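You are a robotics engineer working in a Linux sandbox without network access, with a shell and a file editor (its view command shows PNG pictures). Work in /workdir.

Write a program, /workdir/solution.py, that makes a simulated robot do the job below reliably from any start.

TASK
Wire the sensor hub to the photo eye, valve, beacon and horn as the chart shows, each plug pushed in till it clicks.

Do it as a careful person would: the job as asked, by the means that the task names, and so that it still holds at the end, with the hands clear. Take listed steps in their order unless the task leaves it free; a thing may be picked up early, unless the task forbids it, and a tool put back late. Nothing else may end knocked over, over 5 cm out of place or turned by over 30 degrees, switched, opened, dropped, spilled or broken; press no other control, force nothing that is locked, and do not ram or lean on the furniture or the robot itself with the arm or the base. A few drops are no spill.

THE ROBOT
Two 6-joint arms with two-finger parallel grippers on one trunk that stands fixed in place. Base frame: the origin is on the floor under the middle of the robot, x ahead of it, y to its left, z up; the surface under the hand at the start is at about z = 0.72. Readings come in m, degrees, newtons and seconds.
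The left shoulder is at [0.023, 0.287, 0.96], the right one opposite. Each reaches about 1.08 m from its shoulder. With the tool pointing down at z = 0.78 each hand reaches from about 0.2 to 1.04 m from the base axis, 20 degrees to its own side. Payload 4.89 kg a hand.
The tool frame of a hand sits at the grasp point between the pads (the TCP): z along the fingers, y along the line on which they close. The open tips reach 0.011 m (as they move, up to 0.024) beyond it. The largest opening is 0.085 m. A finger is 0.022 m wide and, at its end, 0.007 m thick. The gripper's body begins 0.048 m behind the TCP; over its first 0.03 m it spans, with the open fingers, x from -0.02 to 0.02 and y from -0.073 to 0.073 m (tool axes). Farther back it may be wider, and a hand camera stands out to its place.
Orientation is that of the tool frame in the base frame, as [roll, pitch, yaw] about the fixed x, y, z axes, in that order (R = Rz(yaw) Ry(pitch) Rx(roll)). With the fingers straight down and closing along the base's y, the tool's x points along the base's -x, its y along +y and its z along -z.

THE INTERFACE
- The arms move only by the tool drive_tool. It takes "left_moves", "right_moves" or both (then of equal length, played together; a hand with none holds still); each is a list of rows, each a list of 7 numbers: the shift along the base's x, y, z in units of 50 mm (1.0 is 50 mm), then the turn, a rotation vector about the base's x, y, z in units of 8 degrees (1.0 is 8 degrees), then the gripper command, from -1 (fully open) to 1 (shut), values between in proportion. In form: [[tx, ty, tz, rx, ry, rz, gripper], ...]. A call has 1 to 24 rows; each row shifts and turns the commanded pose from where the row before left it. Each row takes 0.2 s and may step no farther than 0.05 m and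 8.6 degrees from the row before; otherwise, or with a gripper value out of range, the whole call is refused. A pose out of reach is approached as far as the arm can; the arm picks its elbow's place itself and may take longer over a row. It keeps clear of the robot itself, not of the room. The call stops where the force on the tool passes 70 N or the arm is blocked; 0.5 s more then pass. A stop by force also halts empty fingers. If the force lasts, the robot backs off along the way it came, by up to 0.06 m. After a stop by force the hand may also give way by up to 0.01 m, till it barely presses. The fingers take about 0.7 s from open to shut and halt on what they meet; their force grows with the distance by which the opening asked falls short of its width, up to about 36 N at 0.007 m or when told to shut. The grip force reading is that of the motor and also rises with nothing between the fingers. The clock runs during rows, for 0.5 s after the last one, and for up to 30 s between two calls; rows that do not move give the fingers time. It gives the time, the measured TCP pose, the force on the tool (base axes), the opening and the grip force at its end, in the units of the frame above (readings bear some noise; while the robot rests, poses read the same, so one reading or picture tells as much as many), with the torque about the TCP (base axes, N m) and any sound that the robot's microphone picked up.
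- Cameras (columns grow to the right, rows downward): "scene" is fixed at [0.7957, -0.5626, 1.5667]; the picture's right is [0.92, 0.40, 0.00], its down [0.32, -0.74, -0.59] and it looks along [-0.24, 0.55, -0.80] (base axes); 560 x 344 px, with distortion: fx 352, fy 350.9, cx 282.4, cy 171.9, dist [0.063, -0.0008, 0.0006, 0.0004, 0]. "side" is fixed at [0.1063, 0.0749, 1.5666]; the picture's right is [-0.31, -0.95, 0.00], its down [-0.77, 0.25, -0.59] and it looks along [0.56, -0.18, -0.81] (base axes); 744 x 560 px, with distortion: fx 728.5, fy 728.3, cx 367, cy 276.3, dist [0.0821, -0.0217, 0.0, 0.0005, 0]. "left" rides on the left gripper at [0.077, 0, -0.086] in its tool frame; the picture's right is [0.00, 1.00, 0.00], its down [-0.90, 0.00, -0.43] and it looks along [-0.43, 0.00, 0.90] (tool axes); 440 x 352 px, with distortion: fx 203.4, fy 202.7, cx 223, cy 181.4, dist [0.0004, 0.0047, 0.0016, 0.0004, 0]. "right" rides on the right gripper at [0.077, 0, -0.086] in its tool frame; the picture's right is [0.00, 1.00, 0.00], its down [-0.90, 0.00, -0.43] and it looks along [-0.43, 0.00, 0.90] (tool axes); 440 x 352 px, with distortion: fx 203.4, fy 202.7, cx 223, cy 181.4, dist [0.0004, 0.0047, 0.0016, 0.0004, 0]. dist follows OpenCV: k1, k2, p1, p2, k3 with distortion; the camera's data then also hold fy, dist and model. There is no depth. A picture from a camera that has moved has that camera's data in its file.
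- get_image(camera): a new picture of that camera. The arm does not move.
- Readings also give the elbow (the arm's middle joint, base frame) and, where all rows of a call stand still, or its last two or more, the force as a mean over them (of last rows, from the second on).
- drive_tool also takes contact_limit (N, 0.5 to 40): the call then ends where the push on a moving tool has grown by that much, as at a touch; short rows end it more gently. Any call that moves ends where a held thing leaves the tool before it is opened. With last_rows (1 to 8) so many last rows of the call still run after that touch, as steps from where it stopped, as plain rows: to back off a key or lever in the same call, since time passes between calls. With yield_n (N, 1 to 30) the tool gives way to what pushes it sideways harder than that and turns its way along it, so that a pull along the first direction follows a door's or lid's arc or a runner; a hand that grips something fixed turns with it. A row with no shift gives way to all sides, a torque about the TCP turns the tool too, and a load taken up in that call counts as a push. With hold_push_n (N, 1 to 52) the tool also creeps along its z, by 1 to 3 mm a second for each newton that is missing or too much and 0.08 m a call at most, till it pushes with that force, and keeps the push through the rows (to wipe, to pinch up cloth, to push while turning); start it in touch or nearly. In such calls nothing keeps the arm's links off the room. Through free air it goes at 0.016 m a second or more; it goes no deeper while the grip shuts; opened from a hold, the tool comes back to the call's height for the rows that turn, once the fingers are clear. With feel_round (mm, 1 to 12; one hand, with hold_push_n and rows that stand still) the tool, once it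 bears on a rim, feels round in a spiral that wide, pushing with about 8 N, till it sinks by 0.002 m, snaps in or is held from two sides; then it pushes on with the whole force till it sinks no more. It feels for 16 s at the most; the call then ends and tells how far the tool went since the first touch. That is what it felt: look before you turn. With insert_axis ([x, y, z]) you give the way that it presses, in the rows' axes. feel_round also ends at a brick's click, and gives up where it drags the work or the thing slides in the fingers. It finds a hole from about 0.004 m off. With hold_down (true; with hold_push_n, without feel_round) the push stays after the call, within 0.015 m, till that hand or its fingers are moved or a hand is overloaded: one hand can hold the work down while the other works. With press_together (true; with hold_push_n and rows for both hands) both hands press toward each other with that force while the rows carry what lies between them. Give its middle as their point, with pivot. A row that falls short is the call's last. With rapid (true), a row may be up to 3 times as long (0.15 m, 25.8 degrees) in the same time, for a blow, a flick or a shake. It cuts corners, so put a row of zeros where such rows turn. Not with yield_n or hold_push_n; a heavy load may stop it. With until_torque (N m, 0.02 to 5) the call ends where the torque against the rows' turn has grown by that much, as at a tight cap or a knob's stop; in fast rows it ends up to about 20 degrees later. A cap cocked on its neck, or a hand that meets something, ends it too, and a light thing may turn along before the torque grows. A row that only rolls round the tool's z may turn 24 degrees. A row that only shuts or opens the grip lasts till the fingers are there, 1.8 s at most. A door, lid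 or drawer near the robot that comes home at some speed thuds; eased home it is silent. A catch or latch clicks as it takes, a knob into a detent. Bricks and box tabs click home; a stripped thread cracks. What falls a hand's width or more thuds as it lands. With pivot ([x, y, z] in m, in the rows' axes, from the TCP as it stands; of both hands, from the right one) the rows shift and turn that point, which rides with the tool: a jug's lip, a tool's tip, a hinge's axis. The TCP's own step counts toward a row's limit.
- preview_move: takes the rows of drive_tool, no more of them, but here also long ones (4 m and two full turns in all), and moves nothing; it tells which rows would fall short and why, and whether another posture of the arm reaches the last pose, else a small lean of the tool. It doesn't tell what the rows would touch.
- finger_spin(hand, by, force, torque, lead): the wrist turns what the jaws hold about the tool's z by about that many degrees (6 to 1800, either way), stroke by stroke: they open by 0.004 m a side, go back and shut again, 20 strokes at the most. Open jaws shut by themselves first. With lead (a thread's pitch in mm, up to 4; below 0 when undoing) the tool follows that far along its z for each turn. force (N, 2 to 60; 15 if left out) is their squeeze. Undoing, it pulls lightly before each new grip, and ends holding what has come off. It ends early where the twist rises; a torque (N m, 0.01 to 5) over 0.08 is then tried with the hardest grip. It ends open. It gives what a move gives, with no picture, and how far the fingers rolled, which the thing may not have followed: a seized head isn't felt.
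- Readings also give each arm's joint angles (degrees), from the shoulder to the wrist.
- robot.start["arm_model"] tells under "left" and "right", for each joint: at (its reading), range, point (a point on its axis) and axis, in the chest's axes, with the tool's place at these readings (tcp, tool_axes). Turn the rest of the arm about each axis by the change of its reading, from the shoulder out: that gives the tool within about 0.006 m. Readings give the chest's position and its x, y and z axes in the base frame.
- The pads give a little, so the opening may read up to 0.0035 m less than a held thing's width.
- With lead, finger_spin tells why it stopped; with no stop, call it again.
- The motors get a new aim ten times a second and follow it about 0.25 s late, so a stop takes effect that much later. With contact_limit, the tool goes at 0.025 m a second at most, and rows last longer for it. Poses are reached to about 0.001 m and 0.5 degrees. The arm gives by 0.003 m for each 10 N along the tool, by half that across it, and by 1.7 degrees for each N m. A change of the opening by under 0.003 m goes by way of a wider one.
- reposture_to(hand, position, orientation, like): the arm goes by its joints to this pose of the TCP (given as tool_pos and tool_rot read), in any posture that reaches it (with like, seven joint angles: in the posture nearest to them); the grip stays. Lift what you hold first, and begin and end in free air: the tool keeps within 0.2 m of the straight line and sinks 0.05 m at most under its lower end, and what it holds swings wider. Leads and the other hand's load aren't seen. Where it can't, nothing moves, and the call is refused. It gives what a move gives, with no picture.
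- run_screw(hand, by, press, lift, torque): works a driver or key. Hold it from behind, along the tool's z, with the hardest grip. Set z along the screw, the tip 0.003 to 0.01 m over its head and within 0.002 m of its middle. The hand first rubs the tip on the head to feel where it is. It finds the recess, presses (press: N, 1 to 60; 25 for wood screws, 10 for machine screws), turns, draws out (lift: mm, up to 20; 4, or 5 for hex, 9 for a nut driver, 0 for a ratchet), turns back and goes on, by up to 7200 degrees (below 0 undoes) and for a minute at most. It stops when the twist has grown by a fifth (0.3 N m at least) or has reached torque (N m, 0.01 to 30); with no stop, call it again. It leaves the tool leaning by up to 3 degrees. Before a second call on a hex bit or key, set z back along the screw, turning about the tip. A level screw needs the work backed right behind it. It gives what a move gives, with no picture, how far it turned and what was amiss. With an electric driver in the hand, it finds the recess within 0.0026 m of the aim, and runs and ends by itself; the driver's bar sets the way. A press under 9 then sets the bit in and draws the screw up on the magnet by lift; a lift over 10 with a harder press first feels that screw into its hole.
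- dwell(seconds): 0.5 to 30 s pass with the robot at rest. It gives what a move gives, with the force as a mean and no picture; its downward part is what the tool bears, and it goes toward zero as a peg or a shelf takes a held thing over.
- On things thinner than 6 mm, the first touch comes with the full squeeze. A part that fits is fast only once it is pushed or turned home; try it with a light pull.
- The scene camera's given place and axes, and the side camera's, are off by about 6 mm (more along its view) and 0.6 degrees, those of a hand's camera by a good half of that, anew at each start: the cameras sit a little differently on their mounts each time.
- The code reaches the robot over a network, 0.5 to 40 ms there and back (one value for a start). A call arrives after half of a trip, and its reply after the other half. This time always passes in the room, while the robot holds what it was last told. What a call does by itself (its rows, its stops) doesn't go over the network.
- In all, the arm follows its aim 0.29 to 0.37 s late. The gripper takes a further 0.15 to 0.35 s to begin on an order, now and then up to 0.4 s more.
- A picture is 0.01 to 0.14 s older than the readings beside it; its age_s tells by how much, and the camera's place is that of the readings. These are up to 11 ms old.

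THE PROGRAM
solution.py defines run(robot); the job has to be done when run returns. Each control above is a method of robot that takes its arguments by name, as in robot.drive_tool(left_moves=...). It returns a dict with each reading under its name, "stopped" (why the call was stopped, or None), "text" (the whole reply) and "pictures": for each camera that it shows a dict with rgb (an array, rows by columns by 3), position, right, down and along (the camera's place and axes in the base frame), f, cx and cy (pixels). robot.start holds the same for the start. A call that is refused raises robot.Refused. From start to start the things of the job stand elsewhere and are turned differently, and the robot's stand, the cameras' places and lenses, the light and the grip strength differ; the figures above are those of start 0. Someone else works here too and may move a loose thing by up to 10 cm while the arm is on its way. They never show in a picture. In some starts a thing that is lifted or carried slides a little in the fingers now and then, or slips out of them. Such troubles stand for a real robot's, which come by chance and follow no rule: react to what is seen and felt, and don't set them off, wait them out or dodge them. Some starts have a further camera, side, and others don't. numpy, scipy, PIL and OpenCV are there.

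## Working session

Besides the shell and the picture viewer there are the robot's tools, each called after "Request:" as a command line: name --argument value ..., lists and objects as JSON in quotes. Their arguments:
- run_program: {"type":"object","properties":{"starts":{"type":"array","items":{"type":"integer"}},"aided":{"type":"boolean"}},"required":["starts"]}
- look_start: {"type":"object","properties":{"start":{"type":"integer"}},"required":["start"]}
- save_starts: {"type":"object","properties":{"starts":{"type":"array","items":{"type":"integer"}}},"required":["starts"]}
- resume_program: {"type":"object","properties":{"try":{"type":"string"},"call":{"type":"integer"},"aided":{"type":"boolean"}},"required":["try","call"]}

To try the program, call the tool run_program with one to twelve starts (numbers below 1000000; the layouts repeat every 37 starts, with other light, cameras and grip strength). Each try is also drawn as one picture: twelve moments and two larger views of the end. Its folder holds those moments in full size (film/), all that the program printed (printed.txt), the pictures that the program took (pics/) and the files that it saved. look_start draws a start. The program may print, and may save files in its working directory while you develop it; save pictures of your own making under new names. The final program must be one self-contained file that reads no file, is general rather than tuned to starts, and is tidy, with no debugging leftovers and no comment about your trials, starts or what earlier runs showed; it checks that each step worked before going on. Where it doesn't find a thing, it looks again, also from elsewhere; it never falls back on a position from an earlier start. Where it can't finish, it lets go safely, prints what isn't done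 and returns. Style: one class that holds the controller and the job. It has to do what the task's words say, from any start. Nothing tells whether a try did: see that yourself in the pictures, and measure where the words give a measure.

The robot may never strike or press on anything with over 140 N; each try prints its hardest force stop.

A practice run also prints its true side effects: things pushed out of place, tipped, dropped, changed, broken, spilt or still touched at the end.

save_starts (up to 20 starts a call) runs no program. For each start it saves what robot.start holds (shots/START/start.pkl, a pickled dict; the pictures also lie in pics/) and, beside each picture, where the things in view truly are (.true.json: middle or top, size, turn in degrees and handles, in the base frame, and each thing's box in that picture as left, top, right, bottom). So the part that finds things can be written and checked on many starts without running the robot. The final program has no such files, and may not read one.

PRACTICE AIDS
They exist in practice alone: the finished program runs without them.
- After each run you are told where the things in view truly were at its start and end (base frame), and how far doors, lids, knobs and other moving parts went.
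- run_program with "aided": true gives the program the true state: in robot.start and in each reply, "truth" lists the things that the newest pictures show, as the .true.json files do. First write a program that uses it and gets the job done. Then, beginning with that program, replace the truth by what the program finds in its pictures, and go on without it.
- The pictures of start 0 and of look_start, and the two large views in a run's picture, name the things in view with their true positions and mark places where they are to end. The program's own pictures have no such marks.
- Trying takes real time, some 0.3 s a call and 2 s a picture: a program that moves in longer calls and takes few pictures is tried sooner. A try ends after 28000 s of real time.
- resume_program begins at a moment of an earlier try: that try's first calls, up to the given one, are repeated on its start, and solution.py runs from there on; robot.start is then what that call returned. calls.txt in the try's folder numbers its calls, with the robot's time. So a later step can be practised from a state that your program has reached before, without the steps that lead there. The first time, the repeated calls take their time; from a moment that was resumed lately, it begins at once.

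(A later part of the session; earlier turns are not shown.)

View /workdir/v/z.png

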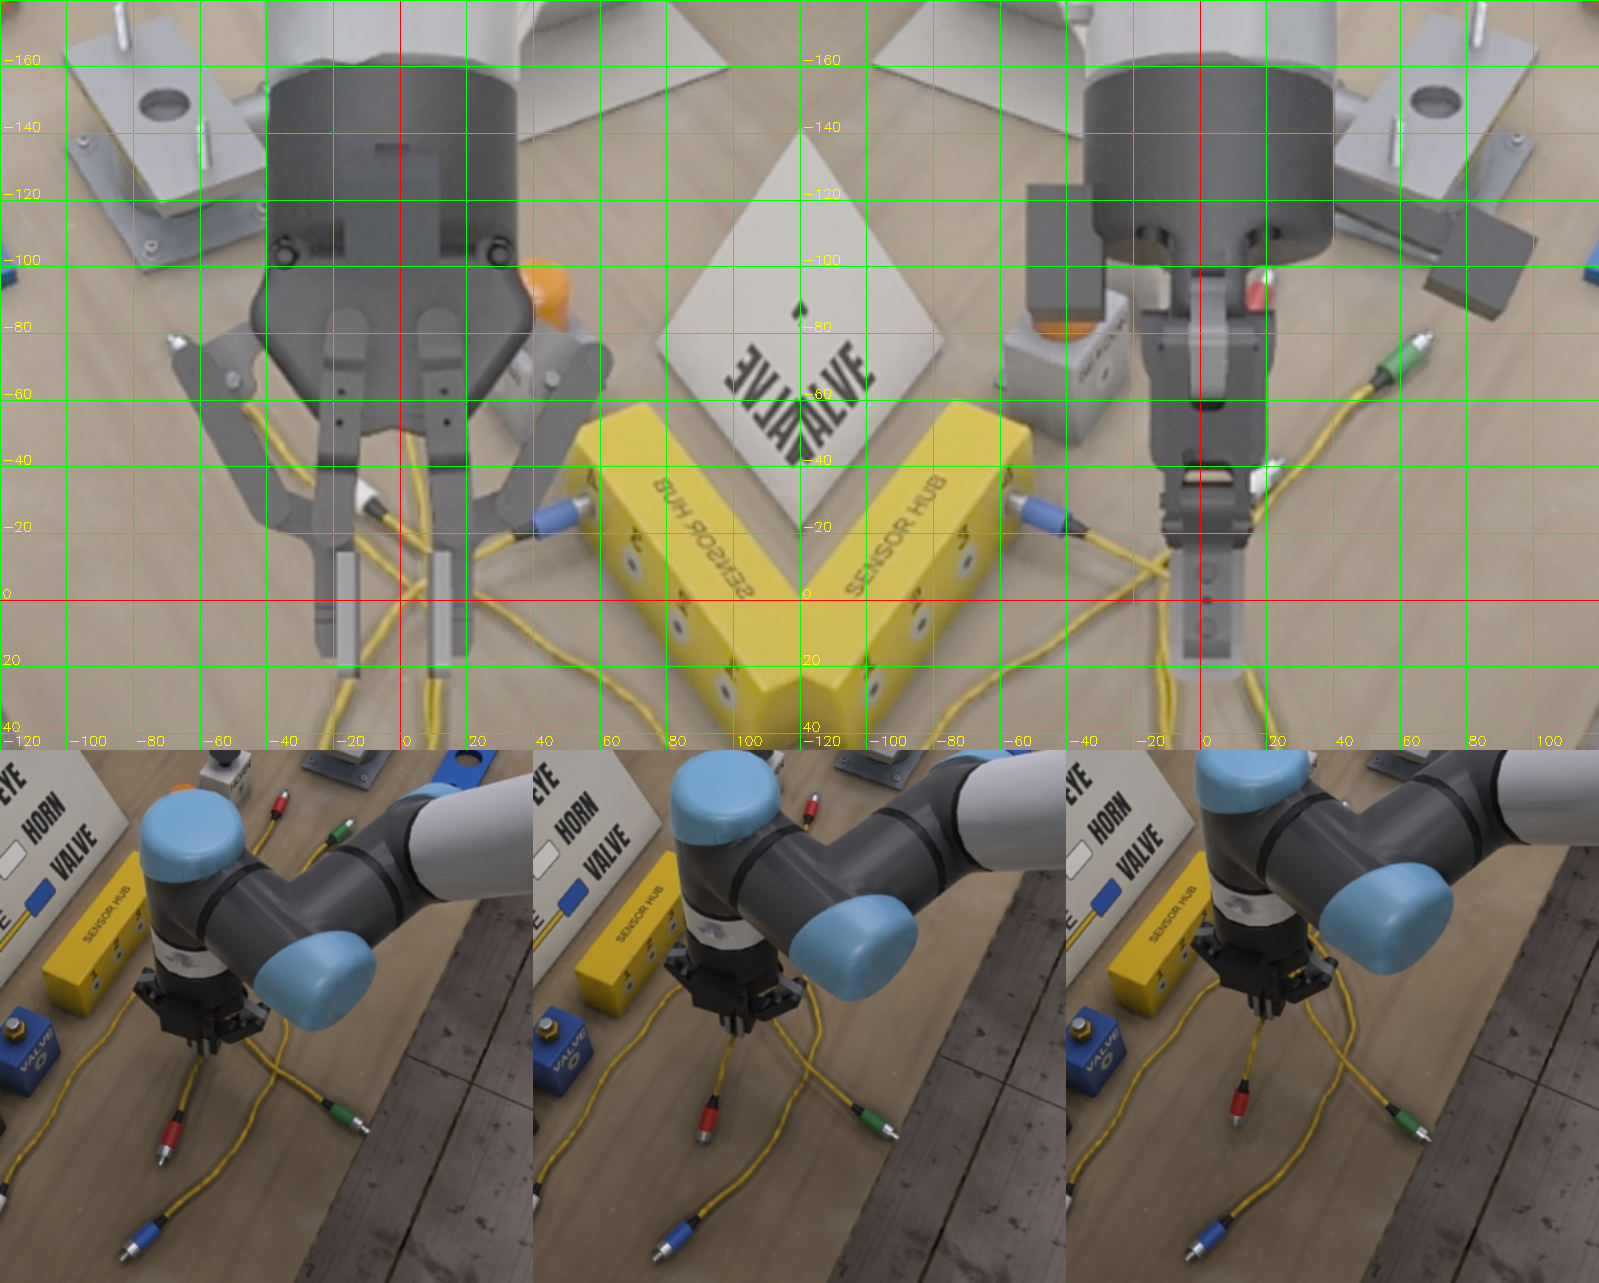

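```bash
mkdir -p /workdir/src; cd /workdir; cat > src/00_head.py <<'E'
"""Wire the sensor hub to the photo eye, valve, beacon and horn.

All planning is done in the bench frame: its origin is at the foot of the
hub's front face, x runs to the right along the row of devices, y points into
their faces and z up. Lengths are in metres and angles in degrees.
"""
from types import SimpleNamespace

import cv2
import numpy as np
from scipy import ndimage
from scipy.optimize import least_squares
from scipy.spatial.transform import Rotation

# The wiring chart: colour of the plugs -> (hub port, device).
CHART = {"red": ("port 1", "beacon"), "green": ("port 2", "eye"),
         "white": ("port 3", "horn"), "blue": ("port 4", "valve")}

# The row of devices: place of each socket along it, and the housings.
SOCKETS = {"eye": -0.250, "valve": -0.160, "port 1": -0.063, "port 2": -0.021,
           "port 3": 0.021, "port 4": 0.063, "beacon": 0.160, "horn": 0.250}
SOCKET_HEIGHT = 0.030
BOX_HEIGHT, BOX_DEPTH = 0.058, 0.044
HOUSINGS = ([(-0.085, 0.085, 0, BOX_DEPTH, 0, BOX_HEIGHT)]
            + [(x - 0.0275, x + 0.0275, 0, BOX_DEPTH, 0, BOX_HEIGHT)
               for x in (-0.25, -0.16, 0.16, 0.25)]
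            + [(x - 0.018, x + 0.018, 0.004, 0.04, BOX_HEIGHT, top)
               for x, top in ((-0.25, 0.066), (-0.16, 0.086), (0.16, 0.094),
                              (0.25, 0.088))])
TABLE_Z = 0.72

# A plug along its axis, from the middle of its coloured body.
BOOT_END, BODY_HALF, NUT_END, PIN_END = -0.023, 0.012, 0.022, 0.031
PLUG_RADIUS, CABLE_RADIUS, CABLE_LENGTH = 0.007, 0.0025, 0.39

FINGER_REACH = 0.0238  # how far the nearly shut fingertips stand beyond the TCP
MAX_OPENING = 0.085
CAMERA_IN_TOOL = np.array([0.077, 0.0, -0.086])
UP = np.array([0.0, 0.0, 1.0])


def direction(heading, pitch=0.0):
    """Unit vector with this heading that rises by this pitch."""
    h, p = np.radians(heading), np.radians(pitch)
    return np.array([np.cos(h) * np.cos(p), np.sin(h) * np.cos(p), np.sin(p)])


def turn(axes, angles):
    return Rotation.from_euler(axes, angles, degrees=True).as_matrix()


def attitude(heading, lean=0.0, roll=0.0):
    """Tool axes with the fingers down and the camera behind the heading.

    Lean swings the fingers forward; roll turns the hand about the heading.
    """
    return turn("ZXY", [heading, roll, -lean]) @ np.diag([-1.0, 1.0, -1.0])


def wrap(angle):
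    return (angle + 180.0) % 360.0 - 180.0


def ramp(value, low, high):
    """0 at low, 1 at high, linear between."""
    return np.clip((value - low) / (high - low), 0.0, 1.0)


def corners(box):
    return np.array([(x, y, z) for x in box[:2] for y in box[2:4] for z in box[4:]])


def project(view, points):
    """Pixels of points in a view."""
    c = (np.asarray(points) - view.position) @ view.axes.T
    depth = np.maximum(c[..., 2], 1e-3)
    x, y = c[..., 0] / depth, c[..., 1] / depth
    k1, k2, p1, p2, k3 = view.dist
    r2 = np.minimum(x * x + y * y, 3.0)
    gain = 1 + r2 * (k1 + r2 * (k2 + r2 * k3))
    xd = x * gain + 2 * p1 * x * y + p2 * (r2 + 2 * x * x)
    yd = y * gain + p1 * (r2 + 2 * y * y) + 2 * p2 * x * y
    return np.stack([view.lens[0, 0] * xd + view.lens[0, 2],
                     view.lens[1, 1] * yd + view.lens[1, 2]], axis=-1)


def on_level(view, pixels, height):
    """Where the rays through these pixels meet a level plane."""
    pixels = np.asarray(pixels, float)
    flat = cv2.undistortPoints(pixels.reshape(-1, 1, 2), view.lens, view.dist)
    rays = np.c_[flat.reshape(-1, 2), np.ones(len(flat))] @ view.axes
    steps = (height - view.position[2]) / np.minimum(rays[:, 2], -1e-3)
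    return (view.position + rays * steps[:, None]).reshape(pixels.shape[:-1] + (3,))


def sample(view, image, points, outside=0.0):
    """Values of an image of this view at points, given as rows by columns by 3."""
    pixels = project(view, points).astype(np.float32)
    return cv2.remap(image, pixels, None, cv2.INTER_LINEAR,
                     borderMode=cv2.BORDER_CONSTANT, borderValue=(outside,) * 4)


def lattice(origin, across, down, columns, rows):
    """Points origin + column * across + row * down."""
    return (np.asarray(origin) + np.arange(columns)[None, :, None] * np.asarray(across)
            + np.arange(rows)[:, None, None] * np.asarray(down))


def silhouette(view, solids):
    """Mask of the pixels that convex solids, given by their corners, cover."""
    mask = np.zeros(view.rgb.shape[:2], np.uint8)
    for solid in solids:
        pixels = np.clip(project(view, solid), -4000, 4000)
        cv2.fillConvexPoly(mask, cv2.convexHull(np.round(pixels * 16).astype(np.int32)),
                           1, shift=4)
    return mask


def hand_boxes(opening):
    """The hand as boxes in the tool frame; the first four are pads and their backs."""
    s = opening / 2
    dz = np.sqrt(0.0575 ** 2 - (s - 0.0057) ** 2) - 0.0573
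    half = [(-0.011, 0.011, s, s + 0.007, dz - 0.014, dz + FINGER_REACH),
            (-0.007, 0.007, s + 0.007, s + 0.0135, dz - 0.020, dz + 0.017),
            (-0.014, 0.014, s, s + 0.016, dz - 0.040, dz - 0.014),
            (-0.014, 0.014, s + 0.016, s + 0.031, dz - 0.036, dz - 0.021),
            (-0.014, 0.014, s + 0.016, min(s + 0.041, 0.073), -0.052, dz - 0.036),
            (-0.020, 0.020, min(s, 0.008), s + 0.014, -0.090, dz - 0.040),
            (-0.010, 0.010, 0.0, 0.073, -0.100, -0.051)]
    boxes = [box for x0, x1, y0, y1, z0, z1 in half
             for box in ((x0, x1, y0, y1, z0, z1), (x0, x1, -y1, -y0, z0, z1))]
    return boxes + [(-0.038, 0.038, -0.040, 0.040, -0.200, -0.100),
                    (-0.057, -0.032, -0.015, 0.015, -0.125, -0.083),
                    (0.038, 0.100, -0.015, 0.015, -0.130, -0.083)]


E
cat > src/10_motion.py <<'E'
class Wiring:
    """The controller and the job."""

    def __init__(self, robot):
        self.robot = robot
        self.readings = dict(robot.start)
        self.hand = "right"
        self.origin = np.array([0.0, 0.0, TABLE_Z])  # of the bench frame
        self.axes = np.eye(3)                        # its axes, as columns
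        self.mount = np.zeros(6)                     # error of the hand camera's mount
        self.sockets = {name: np.array([x, 0.0, SOCKET_HEIGHT])
                        for name, x in SOCKETS.items()}
        self.aim = {hand: self.measured(hand) for hand in ("left", "right")}
        self.opening = {"left": MAX_OPENING, "right": MAX_OPENING}
        self.sounds = ""

    # ------------------------------------------------------------------ moving

    def measured(self, hand):
        """Place and axes of a tool in the base frame."""
        return (np.array(self.readings[f"{hand}_tool_pos"], float),
                turn("xyz", self.readings[f"{hand}_tool_rot"]))

    def pose(self):
        """Place and axes of the working tool in the bench frame."""
        place, axes = self.measured(self.hand)
        return (place - self.origin) @ self.axes, self.axes.T @ axes

    def force(self):
        return np.array(self.readings[f"{self.hand}_wrist_force"]) @ self.axes

    def width(self):
        return self.readings[f"{self.hand}_width"]

    def drive(self, steps, **options):
        """Play steps (shift, rotation vector; base frame); returns why they stopped."""
        grip = 1 - 2 * self.opening[self.hand] / MAX_OPENING
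        rows = [[float(v) for v in (*(shift / 0.05), *(spin / 8), grip)]
                for shift, spin in steps]
        for first in range(0, len(rows), 24):
            reply = self.robot.drive_tool(
                **{f"{self.hand}_moves": rows[first:first + 24]}, **options)
            self.readings.update(reply)
            self.sounds += " ".join(line for line in reply["text"].splitlines()
                                    if line.startswith("heard"))
            log("drive", reply["clock"], self.pose()[0] * 1000, self.force(), self.width(), (reply["stopped"] or "")[:70], [l for l in reply["text"].splitlines() if not l.startswith(("left", "right", "clock", "chest", "stopped"))])  #DBG
            if reply["stopped"]:
                return reply["stopped"]
        return None

    def follow(self, poses, pace=0.045, rest=0, **options):
        """Move through poses of the bench frame; returns why the hand stopped short.

        The aim, which the rows are counted from, is drawn toward the measured
        pose after each move, so that the arm's standing errors are taken out.
        """
        place, axes = self.aim[self.hand]
        steps = []
        for to_place, to_axes in poses:
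            to_place, to_axes = self.origin + self.axes @ to_place, self.axes @ to_axes
            shift = to_place - place
            spin = Rotation.from_matrix(to_axes @ axes.T).as_rotvec(degrees=True)
            count = int(np.ceil(max(np.linalg.norm(shift) / pace,
                                    np.linalg.norm(spin) / 8.4, 1e-6)))
            steps += [(shift / count, spin / count)] * count
            place, axes = to_place, to_axes
        stopped = self.drive(steps + [(np.zeros(3), np.zeros(3))] * rest, **options)
        at_place, at_axes = self.measured(self.hand)
        slant = Rotation.from_matrix(at_axes @ axes.T)
        off = np.linalg.norm(at_place - place)
        if np.linalg.norm(self.force()) > 3 and not stopped:
            self.aim[self.hand] = place, axes
        else:
            pull = 1.0 if stopped or off > 0.003 else 0.4
            twist = 1.0 if slant.magnitude() > np.radians(1.5) else 0.3
            self.aim[self.hand] = (
                place + pull * (at_place - place),
                Rotation.from_rotvec(twist * slant.as_rotvec()).as_matrix() @ axes)
        return stopped

    def move(self, place, axes, **options):
        return self.follow([(place, axes)], **options)

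    def set_opening(self, opening):
        self.opening[self.hand] = opening
        self.drive([(np.zeros(3), np.zeros(3))])

    def heading(self):
        """Heading of the working tool, unwrapped about the way that its arm points."""
        place, axes = self.pose()
        return self.unwrapped(place, np.degrees(np.arctan2(-axes[0, 1], axes[1, 1])))

    def unwrapped(self, place, heading):
        """The heading, within half a turn of the way that the arm points there."""
        away = place - self.shoulder(self.hand)
        outward = np.degrees(np.arctan2(away[1], away[0]))
        return outward + wrap(heading - outward)

    def shoulder(self, hand):
        point = self.robot.start["arm_model"][hand]["point"][0]
        base = np.add(self.robot.start["chest position"], point)
        return (base - self.origin) @ self.axes

    def arm_margin(self, place, axes, hand=None):
        """How much farther the arm could stretch at this pose; below 0 it is out of reach."""
        hand = hand or self.hand
        side = 1.0 if hand == "right" else -1.0
        upper_and_fore, offset, knuckle, tool = 0.817, 0.134, 0.1, 0.242
        wrist = place - tool * axes[:, 2] - self.shoulder(hand)
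        out = np.hypot(wrist[0], wrist[1])
        if out < 0.3:
            return -1.0
        swing = np.degrees(np.arctan2(wrist[1], wrist[0]) - side * np.arcsin(offset / out))
        across = direction(swing + 90)
        link = np.cross(axes[:, 2], across)
        link /= np.linalg.norm(link)
        roll = np.degrees(np.arctan2(link @ axes[:, 1], -link @ axes[:, 0]))
        if abs(roll) > 165:
            return -1.0
        return upper_and_fore - np.linalg.norm(wrist - knuckle * link - side * offset * across)

    def travel(self, place, heading, lean=0.0, roll=0.0, over=0.13, **options):
        """Go to a pose by way of a height, turning the wrist the way that its joint allows."""
        start, axes = self.pose()
        first, last = self.heading(), self.unwrapped(place, heading)
        high = max(over, min(start[2], place[2]))
        raised = np.append(start[:2], max(high, start[2]))
        above = np.append(place[:2], max(high, place[2]))
        goal = attitude(last, lean, roll)
        tilts = Rotation.from_matrix([turn("z", -first) @ axes, turn("z", -last) @ goal])
        change = (tilts[1] * tilts[0].inv()).as_rotvec()
        count = int(np.ceil(max(np.linalg.norm(above - raised) / options.get("pace", 0.045),
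                                abs(last - first) / 7.0,
                                np.degrees(np.linalg.norm(change)) / 4.5, 1e-6)))
        poses = [(raised, axes)] if raised[2] > start[2] + 0.002 else []
        for part in np.linspace(0, 1, count + 1)[1:]:
            tilt = (Rotation.from_rotvec(part * change) * tilts[0]).as_matrix()
            poses.append((raised + part * (above - raised),
                          turn("z", first + part * (last - first)) @ tilt))
        if above[2] > place[2]:
            poses.append((place, goal))
        return self.follow(poses, **options)

    def park(self):
        """Raise the hand and draw it back toward its shoulder."""
        place, axes = self.pose()
        place[2] = max(place[2], 0.46)
        shoulder = self.shoulder(self.hand)
        forward = self.axes.T @ np.array([0.27, 0.0, 0.0])
        self.follow([(place, axes), (np.append((shoulder + forward)[:2], place[2]), axes)])

E
cat > src/20_row.py <<'E'
    # ----------------------------------------------------------------- looking

    def view_of(self, picture, mount=None):
        """A picture with its camera's place in the bench frame."""
        view = SimpleNamespace(
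            picture=picture, rgb=picture["rgb"],
            lens=np.array([[picture["f"], 0, picture["cx"]],
                           [0, picture.get("fy", picture["f"]), picture["cy"]], [0, 0, 1.0]]),
            dist=np.array(picture.get("dist", np.zeros(5)), float))
        self.place_view(view, np.zeros(6) if mount is None else mount)
        return view

    def place_view(self, view, mount):
        picture = view.picture
        axes = np.array([picture["right"], picture["down"], picture["along"]], float)
        view.position = (picture["position"] + mount[:3] @ axes - self.origin) @ self.axes
        view.axes = Rotation.from_rotvec(mount[3:]).as_matrix() @ axes @ self.axes

    def look(self):
        """A new view from the working hand; view.clear marks what the hand does not hide."""
        picture = self.robot.get_image(camera=self.hand)["pictures"][self.hand]
        view = self.view_of(picture, self.mount)
        place, axes = self.pose()
        parts = [place + corners(box) @ axes.T for box in hand_boxes(self.width())[:-3]]
        view.clear = 1 - cv2.dilate(silhouette(view, parts), np.ones((5, 5), np.uint8))
        keep(self, view)  #DBG
        return view

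    def look_at(self, spot, heading, slope, distance):
        """A view of a spot from this far, looking along the heading and down by the slope."""
        lean = 90 - slope - 17
        camera = spot - distance * direction(heading, -slope)
        self.travel(camera - attitude(heading, lean) @ CAMERA_IN_TOOL, heading, lean, rest=2)
        return self.look()

    # ---------------------------------------------------------- finding the row

    def row_in(self, picture):
        """Best match (score, origin, heading) of the devices' coloured tops in a picture."""
        view = self.view_of(picture)
        rgb = view.rgb.astype(np.float32) + 4
        cast = np.median(rgb.reshape(-1, 3), axis=0) / np.float32([1.1, 1.0, 0.9])
        red, green, blue = np.log(rgb / cast).transpose(2, 0, 1)
        cues = np.dstack([
            ramp(green - blue, 0.55, 0.9) * ramp(red - green, 0.55, 0.4) * ramp(red - green, -0.1, 0),
            ramp(blue - red, 0.15, 0.5),
            ramp(red - green, 0.4, 0.6) * ramp(green - blue, 0.4, 0.8)]).astype(np.float32)
        cell = 0.005
        points = lattice([0.1, -1.0, TABLE_Z + BOX_HEIGHT], [cell, 0, 0], [0, cell, 0], 240, 400)
        plan = cv2.blur(sample(view, cues, (points - self.origin) @ self.axes), (3, 3))
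        rows, columns = np.nonzero(cv2.blur(plan[..., 0], (5, 5)) > 0.6)
        pattern = [  # weight, cue, places from the middle of the hub's top
            (2.0, 0, [(x, y) for x in np.linspace(-0.075, 0.075, 7) for y in (-0.014, 0, 0.014)]),
            (-0.5, 0, [(x, y) for x in (-0.1, 0.1) for y in (-0.012, 0.012)]
             + [(x, 0.034) for x in (-0.06, -0.02, 0.02, 0.06)]),
            (1.0, 1, [(SOCKETS["valve"] + x, y) for x in (-0.018, 0.018) for y in (-0.013, 0.013)]),
            (1.0, 2, [(SOCKETS["beacon"] + x, y) for x in (-0.006, 0.006) for y in (-0.006, 0.006)])]
        best = (0.0, None, None)
        for heading in range(-180, 180, 2) if len(rows) else ():
            axes = turn("z", heading)
            score = 0
            for weight, cue, places in pattern:
                step = np.round(np.array(places) @ axes[:2, :2].T / cell).astype(int)
                score = score + weight * plan[np.clip(rows[:, None] + step[:, 1], 0, 399),
                                              np.clip(columns[:, None] + step[:, 0], 0, 239),
                                              cue].mean(axis=1)
            i = score.argmax()
            if score[i] > best[0]:
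                top = points[rows[i], columns[i]]
                best = (score[i], top - axes @ [0, BOX_DEPTH / 2, BOX_HEIGHT], heading)
        return best

    def hole_scores(self, view, spot, reach):
        """How much each place of a face, within reach of a spot, looks like a socket."""
        cell = 0.0005
        half = int(reach / cell) + 17
        points = lattice(spot - half * cell * np.array([1, 0, 1]), [cell, 0, 0], [0, 0, cell],
                         2 * half + 1, 2 * half + 1)
        grey = np.log(sample(view, view.rgb.astype(np.float32).mean(axis=2), points) + 8)
        seen = sample(view, view.clear.astype(np.float32), points)
        radius = np.hypot(*np.mgrid[-17:18, -17:18]) * cell
        hole, ring = ramp(radius, 0.0036, 0.0026), ramp(abs(radius - 0.0064), 0.002, 0.001)

        def mean(image, weights):
            return cv2.filter2D(image, -1, (weights / weights.sum()).astype(np.float32))

        level = mean(grey, ring)
        spread = np.sqrt(np.maximum(mean(grey * grey, ring) - level ** 2, 0))
        score = (level - mean(grey, hole) - spread) * (mean(seen, ring) > 0.99)
        return score[17:-17, 17:-17], points[17:-17, 17:-17]

    def hole_in(self, view, spot, reach):
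        """Pixel of the socket within reach of a spot, or None."""
        score, points = self.hole_scores(view, spot, reach)
        row, column = np.unravel_index(score.argmax(), score.shape)
        if score[row, column] < 0.2 or not 1 < min(row, column) <= max(row, column) < len(score) - 2:
            return None
        peak = np.s_[max(row - 4, 0):row + 5, max(column - 4, 0):column + 5]
        weights = np.maximum(score[peak] - 0.8 * score[row, column], 0)
        return project(view, np.tensordot(weights, points[peak], 2) / weights.sum())

    def fit_row(self, sightings):
        """Fit the bench frame, the camera's mount and the sockets to (view, socket, pixel)s."""
        views = list({id(view): view for view, _, _ in sightings}.values())
        heading = np.arctan2(self.axes[1, 0], self.axes[0, 0])
        nominal = np.array([(x, 0, SOCKET_HEIGHT) for x in SOCKETS.values()])
        pixels = np.array([pixel for _, _, pixel in sightings])

        def misfit(p):
            self.origin, self.axes, self.mount = p[:3], turn("z", np.degrees(p[3])), p[4:10]
            self.sockets = dict(zip(SOCKETS, nominal + p[10:].reshape(-1, 3)))
            for view in views:
                self.place_view(view, self.mount)
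            seen = np.array([project(view, self.sockets[name]) for view, name, _ in sightings])
            errors = (seen - pixels) / 0.25
            errors /= (1 + (errors ** 2).sum(axis=1, keepdims=True) / 9) ** 0.25
            return np.r_[errors.ravel(), (p[2] - TABLE_Z) / 0.002, p[4:7] / 0.004,
                         p[7:10] / 0.007, p[10:] / 0.0005]

        guess = np.r_[self.origin, heading, self.mount, np.zeros(nominal.size)]
        errors = misfit(least_squares(misfit, guess, x_scale=0.001).x)
        return 0.25 * np.median(np.linalg.norm(errors[:pixels.size].reshape(-1, 2), axis=1))

    def measure_row(self):
        """Sight the sockets from several sides; returns the views, or None if they don't fit."""
        ports = [name for name in SOCKETS if name.startswith("port")]
        view = self.look_at(SOCKET_HEIGHT * UP, 90, 45, 0.30)
        maps = [self.hole_scores(view, self.sockets[name], 0.035) for name in ports]
        total = sum(cv2.dilate(score, np.ones((5, 7), np.uint8)) for score, _ in maps)
        best = np.unravel_index(cv2.blur(total, (5, 5)).argmax(), total.shape)
        found = [(view, name, self.hole_in(view, points[best], 0.008))
                 for name, (_, points) in zip(ports, maps)]
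        sightings = [sighting for sighting in found if sighting[2] is not None]
        if len(sightings) < 3:
            return None
        self.fit_row(sightings)
        views, sightings = [view], []
        for x, heading, slope, distance in (
                (None, 0, 0, 0), (0.12, 120, 52, 0.21), (0.19, 65, 38, 0.20), (0.0, 90, 33, 0.18),
                (-0.12, 60, 52, 0.21), (-0.19, 115, 40, 0.20)):
            if x is not None:
                views.append(self.look_at(np.array([x, 0, SOCKET_HEIGHT]), heading, slope, distance))
            for name, spot in self.sockets.items():
                away = views[-1].position - spot
                if -away[1] > 0.4 * np.linalg.norm(away):
                    pixel = self.hole_in(views[-1], spot, 0.009)
                    if pixel is not None:
                        sightings.append((views[-1], name, pixel))
            error = self.fit_row(sightings) if sightings else np.inf
            log("fit", len(sightings), error, self.origin, self.heading_of_row(), self.mount * 1000)  #DBG
        log({k: (v * 1000).round(1).tolist() for k, v in self.sockets.items()})  #DBG
        return views if len(sightings) >= 16 and error < 0.6 else None

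    def heading_of_row(self):  #DBG
        return np.degrees(np.arctan2(self.axes[1, 0], self.axes[0, 0]))  #DBG

E
cat > src/dbg.py <<'E'
import pickle, time
np.set_printoptions(precision=2, suppress=True, linewidth=200)
def log(*a):
    print(*a)
_K = [0]
def keep(job, view):
    _K[0] += 1
    print("VIEW", _K[0])
    d = dict(view.__dict__); d["state"] = dict(origin=job.origin, axes=job.axes, mount=job.mount, pose=job.pose(), width=job.width(), sockets=job.sockets, wired=dict(getattr(job, "wired", {})), readings={k: v for k, v in job.readings.items() if k not in ("pictures",)})
    pickle.dump(d, open(f"view{_K[0]:03d}.pkl", "wb"))


E
cat > src/t_stage1.py <<'E'

def run(robot):
    job = Wiring(robot)
    best = max((job.row_in(p) for p in robot.start["pictures"].values()), key=lambda b: b[0])
    print(best)
    job.origin, job.axes = best[1], turn("z", best[2])
    job.hand = "left"; job.park(); job.hand = "right"
    views = job.measure_row()
    print("RESULT", views is not None, job.origin * 1000, job.heading_of_row(), job.mount * 1000)
    for x in (-0.2, 0.0, 0.2):
        job.travel(np.array([x, -0.15, 0.21]), 90, 10, rest=2); job.look()
        print("margin", job.arm_margin(*job.pose()), job.readings["right_joint angles"])
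    job.travel(np.array([0.34, -0.10, 0.24]), 90, 0, rest=2); job.look()
    print("margin", job.arm_margin(*job.pose()), job.readings["right_joint angles"])
    job.travel(np.array([0.22, -0.10, 0.16]), 0, 10, rest=2); job.look()
    print("margin", job.arm_margin(*job.pose()), job.readings["right_joint angles"])
E
cat src/00_head.py src/dbg.py src/10_motion.py src/20_row.py src/t_stage1.py > solution.py
```

```text
(no output)
```

Request:
run_program --starts '[1,2,3,4,8,12,14,19,20,24,31,35]' --aided true

```text
start 1: the program ran to its end; ended at 35 s after 23 calls; force stops 0; side effects: none; picture: runs/008_start1/film.png
truly, at the start (base frame, m): lead with red plugs middle [0.782, -0.009, 0.723]; red plug middle [0.638, 0.163, 0.727], turned -138.0 degrees; red plug middle [0.934, -0.176, 0.727], turned -134.0 degrees; lead with green plugs middle [0.762, -0.079, 0.723]; green plug middle [0.916, -0.242, 0.727], turned 54.0 degrees; green plug middle [0.607, 0.084, 0.727], turned -126.0 degrees; lead with white plugs middle [0.839, 0.035, 0.723]; white plug middle [0.668, 0.18, 0.727], turned 42.0 degrees; white plug middle [1.01, -0.111, 0.727], turned -143.0 degrees; lead with blue plugs middle [0.684, 0.06, 0.723]; blue plug middle [0.822, -0.117, 0.727], turned 67.0 degrees; blue plug middle [0.544, 0.236, 0.727], turned -1.0 degrees; wiring chart middle [0.955, 0.361, 0.853], turned -52.0 degrees
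truly, at the end (base frame, m): lead with red plugs middle [0.782, -0.009, 0.723]; red plug middle [0.638, 0.163, 0.727], turned -138.0 degrees; red plug middle [0.934, -0.176, 0.727], turned -134.0 degrees; lead with green plugs middle [0.762, -0.079, 0.723]; green plug middle [0.916, -0.242, 0.727], turned 54.0 degrees; green plug middle [0.607, 0.084, 0.727], turned -126.0 degrees; lead with white plugs middle [0.839, 0.035, 0.723]; white plug middle [0.668, 0.18, 0.727], turned 42.0 degrees; white plug middle [1.01, -0.111, 0.727], turned -143.0 degrees; lead with blue plugs middle [0.684, 0.06, 0.723]; blue plug middle [0.822, -0.117, 0.727], turned 67.0 degrees; blue plug middle [0.544, 0.236, 0.727], turned -1.0 degrees; clamp plate middle [0.983, -0.346, 0.726], turned -45.0 degrees; new nozzle middle [1.17, -0.399, 0.75], turned -45.0 degrees; wing nut middle [1.085, -0.456, 0.733], turned -45.0 degrees; worn nozzle middle [1.241, -0.329, 0.75], turned -45.0 degrees
(np.float32(3.6894627), array([0.81, 0.13, 0.72]), -42)
drive 4.6 [-550.29 -104.51  458.3 ] [ 0.05 -0.36  0.5 ] 0.0851  []
drive 7.2 [  -0.8  -105.34  202.8 ] [ 0.22  0.2  -0.1 ] 0.0852  []
VIEW 1
fit 8 0.01818237682749267 [0.83 0.12 0.72] -45.11703042249254 [-0.02  4.48 -3.32  3.68  0.36  0.47]
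drive 10.2 [132.66 -23.48 145.  ] [ 0.07 -0.35 -1.  ] 0.0852  []
VIEW 2
fit 12 0.026252490257385408 [0.82 0.11 0.72] -45.06647617492816 [ 0.12  2.32 -6.07  3.75 -0.82  0.88]
drive 13.6 [171.46 -41.51 125.03] [-0.14  0.57 -0.7 ] 0.0852  []
VIEW 3
fit 15 0.04704020624264345 [0.82 0.12 0.72] -44.97330601274933 [-0.71  3.   -5.32  2.17 -2.95  1.67]
drive 16.3 [ -0.94 -37.91 112.04] [-0.49  0.07 -0.4 ] 0.0852  []
VIEW 4
fit 21 0.0711514005065624 [0.82 0.12 0.72] -44.984398751379985 [-0.58  4.28 -6.56  3.1  -3.66  0.69]
drive 19.2 [-132.78  -22.1   142.94] [ 0.21  0.78 -0.1 ] 0.0852  []
VIEW 5
fit 25 0.07783948841623028 [0.82 0.12 0.72] -45.02039279346633 [-0.78  3.73 -6.24  3.72 -3.6   0.14]
drive 22.5 [-171.94  -37.75  128.76] [ 0.92 -0.07  0.6 ] 0.0852  []
VIEW 6
fit 28 0.1112772353264685 [0.82 0.12 0.72] -45.031457278067066 [-0.64  3.99 -6.16  3.44 -3.11  0.37]
{'eye': [-250.1, 0.1, 30.0], 'valve': [-159.9, -0.0, 30.1], 'port 1': [-62.9, -0.1, 30.0], 'port 2': [-20.9, -0.0, 30.0], 'port 3': [21.1, -0.0, 30.0], 'port 4': [63.0, -0.0, 30.0], 'beacon': [160.0, 0.1, 30.0], 'horn': [249.8, 0.0, 29.9]}
RESULT True [823.22 115.62 719.91] -45.031457278067066 [-0.64  3.99 -6.16  3.44 -3.11  0.37]
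drive 25.4 [-199.46 -150.05  208.99] [ 0.   -0.14  0.5 ] 0.0852  []
VIEW 7
margin 0.17201725388214595 [37.4, 36.8, 0.0, 75.8, 122.5, 88.7, -7.4]
drive 27.6 [   1.92 -150.08  210.09] [ 0.07  0.35 -1.  ] 0.0852  []
VIEW 8
margin 0.15515114655377804 [22.0, 38.9, 0.0, 71.8, 119.9, 86.1, -22.7]
drive 29.8 [ 200.05 -151.67  206.69] [ 0.57  0.   -0.6 ] 0.0852  []
VIEW 9
margin 0.09222931287723113 [9.0, 48.5, 0.0, 55.0, 111.6, 84.1, -35.5]
drive 31.3 [ 281.99 -121.15  226.69] [-0.    0.71  0.5 ] 0.0852  []
VIEW 10
margin 0.0009149664365075694 [6.9, 71.6, 0.0, 5.4, 80.7, 87.6, -38.1]
drive 35.1 [219.12 -98.91 160.99] [ 0.42 -0.28  0.7 ] 0.0852  []
VIEW 11
margin 0.026737550918229713 [13.8, 65.0, 0.0, 29.3, 99.6, 98.4, 58.5]

start 2: the program ran to its end; ended at 33 s after 23 calls; force stops 0; side effects: none; picture: runs/008_start2/film.png
truly, at the start (base frame, m): lead with red plugs middle [0.794, 0.058, 0.723]; red plug middle [0.631, 0.213, 0.727], turned -124.0 degrees; red plug middle [0.956, -0.097, 0.727], turned -137.0 degrees; lead with green plugs middle [0.603, -0.026, 0.723]; green plug middle [0.756, -0.19, 0.727], turned 54.0 degrees; green plug middle [0.448, 0.137, 0.727], turned -127.0 degrees; lead with white plugs middle [0.752, -0.044, 0.723]; white plug middle [0.616, 0.135, 0.727], turned 32.0 degrees; white plug middle [0.887, -0.224, 0.727], turned 174.0 degrees; lead with blue plugs middle [0.645, 0.0, 0.723]; blue plug middle [0.797, -0.165, 0.727], turned 44.0 degrees; blue plug middle [0.491, 0.164, 0.727], turned 42.0 degrees
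truly, at the end (base frame, m): lead with red plugs middle [0.794, 0.058, 0.723]; red plug middle [0.631, 0.213, 0.727], turned -124.0 degrees; red plug middle [0.956, -0.097, 0.727], turned -137.0 degrees; lead with green plugs middle [0.603, -0.026, 0.723]; green plug middle [0.756, -0.19, 0.727], turned 54.0 degrees; green plug middle [0.448, 0.137, 0.727], turned -127.0 degrees; lead with white plugs middle [0.752, -0.044, 0.723]; white plug middle [0.616, 0.135, 0.727], turned 32.0 degrees; white plug middle [0.887, -0.224, 0.727], turned 174.0 degrees; lead with blue plugs middle [0.645, 0.0, 0.723]; blue plug middle [0.797, -0.165, 0.727], turned 44.0 degrees; blue plug middle [0.491, 0.164, 0.727], turned 42.0 degrees; clamp plate middle [0.948, -0.382, 0.726], turned -45.0 degrees; new nozzle middle [1.135, -0.435, 0.75], turned -45.0 degrees; wing nut middle [1.05, -0.491, 0.733], turned -45.0 degrees; worn nozzle middle [1.206, -0.364, 0.75], turned -45.0 degrees
(np.float32(3.5584087), array([0.77, 0.09, 0.72]), -44)
drive 3.5 [-549.71  -70.67  458.4 ] [-0.28  0.    0.9 ] 0.0853  []
drive 6.0 [   2.85 -106.62  200.5 ] [-0.21  0.22  0.1 ] 0.0851  []
VIEW 1
fit 8 0.015844703706904713 [0.79 0.08 0.72] -45.0023149687368 [-0.    1.47 -1.09  1.37 -4.42 -5.98]
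drive 9.0 [129.46 -19.28 144.96] [ 0.57  0.14 -0.4 ] 0.0851  []
VIEW 2
fit 12 0.02200868304728054 [0.79 0.08 0.72] -44.90748917711053 [ 0.91 -0.74 -4.77 -1.46 -6.56 -5.24]
drive 12.2 [172.06 -42.96 125.67] [ 0.14 -0.42  0.1 ] 0.0851  []
VIEW 3
fit 15 0.03291950895978526 [0.79 0.08 0.72] -44.99457299840147 [ 1.38 -0.8  -4.62 -1.18 -5.87 -6.23]
drive 14.9 [  3.19 -38.24 112.12] [-0.42  0.42  0.  ] 0.0851  []
VIEW 4
fit 21 0.027608872687173668 [0.79 0.08 0.72] -45.06372144866024 [ 1.51 -0.66 -4.97  0.17 -5.56 -6.99]
drive 17.6 [-134.9   -21.88  143.82] [ 0.28 -1.13 -0.2 ] 0.0851  []
VIEW 5
fit 25 0.031206028892968828 [0.79 0.08 0.72] -45.058990608891044 [ 1.63 -0.28 -5.17 -0.07 -5.67 -6.74]
drive 20.7 [-173.98  -36.68  128.85] [0.07 0.07 0.9 ] 0.0851  []
VIEW 6
fit 28 0.03716064758181216 [0.79 0.08 0.72] -45.06070330374603 [ 1.65 -0.27 -5.14 -0.06 -5.57 -6.69]
{'eye': [-250.1, 0.0, 29.9], 'valve': [-160.0, 0.0, 30.0], 'port 1': [-62.9, -0.0, 30.0], 'port 2': [-21.0, -0.0, 30.0], 'port 3': [21.1, -0.0, 30.0], 'port 4': [63.1, -0.0, 30.1], 'beacon': [160.0, 0.0, 30.0], 'horn': [249.8, 0.0, 30.0]}
RESULT True [787.49  80.86 720.25] -45.06070330374603 [ 1.65 -0.27 -5.14 -0.06 -5.57 -6.69]
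drive 23.4 [-200.11 -146.69  209.05] [ 0.57 -0.99  0.  ] 0.0851  []
VIEW 7
margin 0.2160677436573083 [37.0, 30.9, 0.0, 85.4, 126.2, 88.5, -7.7]
drive 25.6 [  -2.11 -154.68  210.65] [-0.64  0.49  1.2 ] 0.0851  []
VIEW 8
margin 0.20650816336920996 [20.5, 31.8, 0.0, 83.4, 124.2, 85.8, -23.9]
drive 27.7 [ 199.19 -149.59  209.25] [-0.14  0.57 -1.4 ] 0.0851  []
VIEW 9
margin 0.13271912404409902 [6.9, 41.8, 0.0, 66.4, 116.0, 83.8, -37.4]
drive 29.3 [ 321.83 -108.8   233.75] [-0.35  0.07 -0.3 ] 0.0851  []
VIEW 10
margin 0.001004225688084781 [3.7, 70.7, 0.0, 5.6, 77.9, 88.9, -41.1]
drive 33.1 [218.73 -99.72 162.95] [-0.07 -0.64  0.4 ] 0.0851  []
VIEW 11
margin 0.07275949310342922 [12.1, 54.8, 0.0, 48.9, 109.3, 98.2, 56.4]

start 3: the program ran to its end; ended at 35 s after 23 calls; force stops 0; side effects: none; picture: runs/008_start3/film.png
truly, at the start (base frame, m): lead with red plugs middle [0.734, 0.081, 0.723]; red plug middle [0.511, 0.103, 0.727], turned -84.0 degrees; red plug middle [0.958, 0.058, 0.727], turned -100.0 degrees; lead with green plugs middle [0.664, -0.057, 0.723]; green plug middle [0.889, -0.061, 0.727], turned 99.0 degrees; green plug middle [0.439, -0.054, 0.727], turned -80.0 degrees; lead with white plugs middle [0.623, 0.142, 0.723]; white plug middle [0.399, 0.136, 0.727], turned 87.0 degrees; white plug middle [0.848, 0.147, 0.727], turned -139.0 degrees; lead with blue plugs middle [0.569, -0.007, 0.723]; blue plug middle [0.793, 0.008, 0.727], turned 95.0 degrees; blue plug middle [0.344, -0.024, 0.727], turned 93.0 degrees; wiring chart middle [0.585, 0.417, 0.853], turned 13.0 degrees
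truly, at the end (base frame, m): lead with red plugs middle [0.734, 0.081, 0.723]; red plug middle [0.511, 0.103, 0.727], turned -84.0 degrees; red plug middle [0.958, 0.058, 0.727], turned -100.0 degrees; lead with green plugs middle [0.664, -0.057, 0.723]; green plug middle [0.889, -0.061, 0.727], turned 99.0 degrees; green plug middle [0.439, -0.054, 0.727], turned -80.0 degrees; lead with white plugs middle [0.623, 0.142, 0.723]; white plug middle [0.399, 0.136, 0.727], turned 87.0 degrees; white plug middle [0.848, 0.147, 0.727], turned -139.0 degrees; lead with blue plugs middle [0.569, -0.007, 0.723]; blue plug middle [0.793, 0.008, 0.727], turned 95.0 degrees; blue plug middle [0.344, -0.024, 0.727], turned 93.0 degrees; clamp plate middle [1.09, -0.05, 0.726], turned 0.0 degrees; new nozzle middle [1.26, 0.045, 0.75], turned 0.0 degrees; wing nut middle [1.24, -0.055, 0.733], turned 0.0 degrees; worn nozzle middle [1.26, 0.145, 0.75], turned 0.0 degrees
(np.float32(3.497888), array([0.66, 0.17, 0.72]), 0)
drive 4.1 [-325.4  247.8  460.6] [-0.1  0.   0. ] 0.0851  []
drive 7.8 [   0.3 -102.6  202.5] [-0.2 -0.2 -0.9] 0.0853  []
VIEW 1
fit 8 0.007997658162039397 [0.65 0.17 0.72] 0.12818263759596105 [-0.    0.66 -0.49  0.53  1.37  1.86]
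drive 10.8 [133.01 -22.7  143.61] [ 0.1 -0.8  0.4] 0.0853  []
VIEW 2
fit 12 0.01118217540625441 [0.65 0.16 0.72] 0.12989603678739017 [ 0.02 -0.74 -2.67 -0.83  0.94  1.84]
drive 14.0 [170.06 -40.48 126.39] [ 0.7 -0.4 -1. ] 0.0853  []
VIEW 3
fit 15 0.03904343916608819 [0.65 0.16 0.72] -0.09077976040367795 [ 1.13 -0.67 -2.06 -0.97  2.69 -0.73]
drive 16.6 [ -0.74 -36.37 112.7 ] [-0.1  0.6 -0.4] 0.0853  []
VIEW 4
fit 21 0.07984052111361602 [0.65 0.16 0.72] 0.02278947146496547 [ 1.02  0.14 -2.5  -2.58  1.46  0.13]
drive 19.5 [-131.78  -22.97  143.42] [ 0.1 -0.5  0.9] 0.0853  []
VIEW 5
fit 25 0.09863931153562568 [0.65 0.16 0.72] -0.03341108322135464 [ 1.09  0.1  -2.54 -1.83  1.59  0.02]
drive 22.7 [-172.22  -37.8   127.89] [-1.   0.1 -0.3] 0.0853  []
VIEW 6
fit 28 0.15960189220286375 [0.65 0.16 0.72] -0.0803732770490252 [ 1.4   0.26 -2.45 -1.36  2.42 -0.49]
{'eye': [-250.1, 0.1, 30.0], 'valve': [-159.9, -0.1, 30.2], 'port 1': [-63.0, 0.0, 30.0], 'port 2': [-21.0, 0.0, 29.9], 'port 3': [21.0, -0.1, 30.0], 'port 4': [63.1, -0.0, 30.0], 'beacon': [160.0, 0.1, 30.0], 'horn': [249.8, 0.0, 30.0]}
RESULT True [649.23 164.57 720.26] -0.0803732770490252 [ 1.4   0.26 -2.45 -1.36  2.42 -0.49]
drive 25.8 [-201.12 -150.66  209.54] [-1.   0.4  0.2] 0.0853  []
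VIEW 7
margin 0.33716053018918307 [31.2, 14.5, 0.0, 108.2, 127.7, 81.3, -58.3]
drive 27.9 [   0.48 -149.67  208.84] [ 0.9  0.  -0.1] 0.0853  []
VIEW 8
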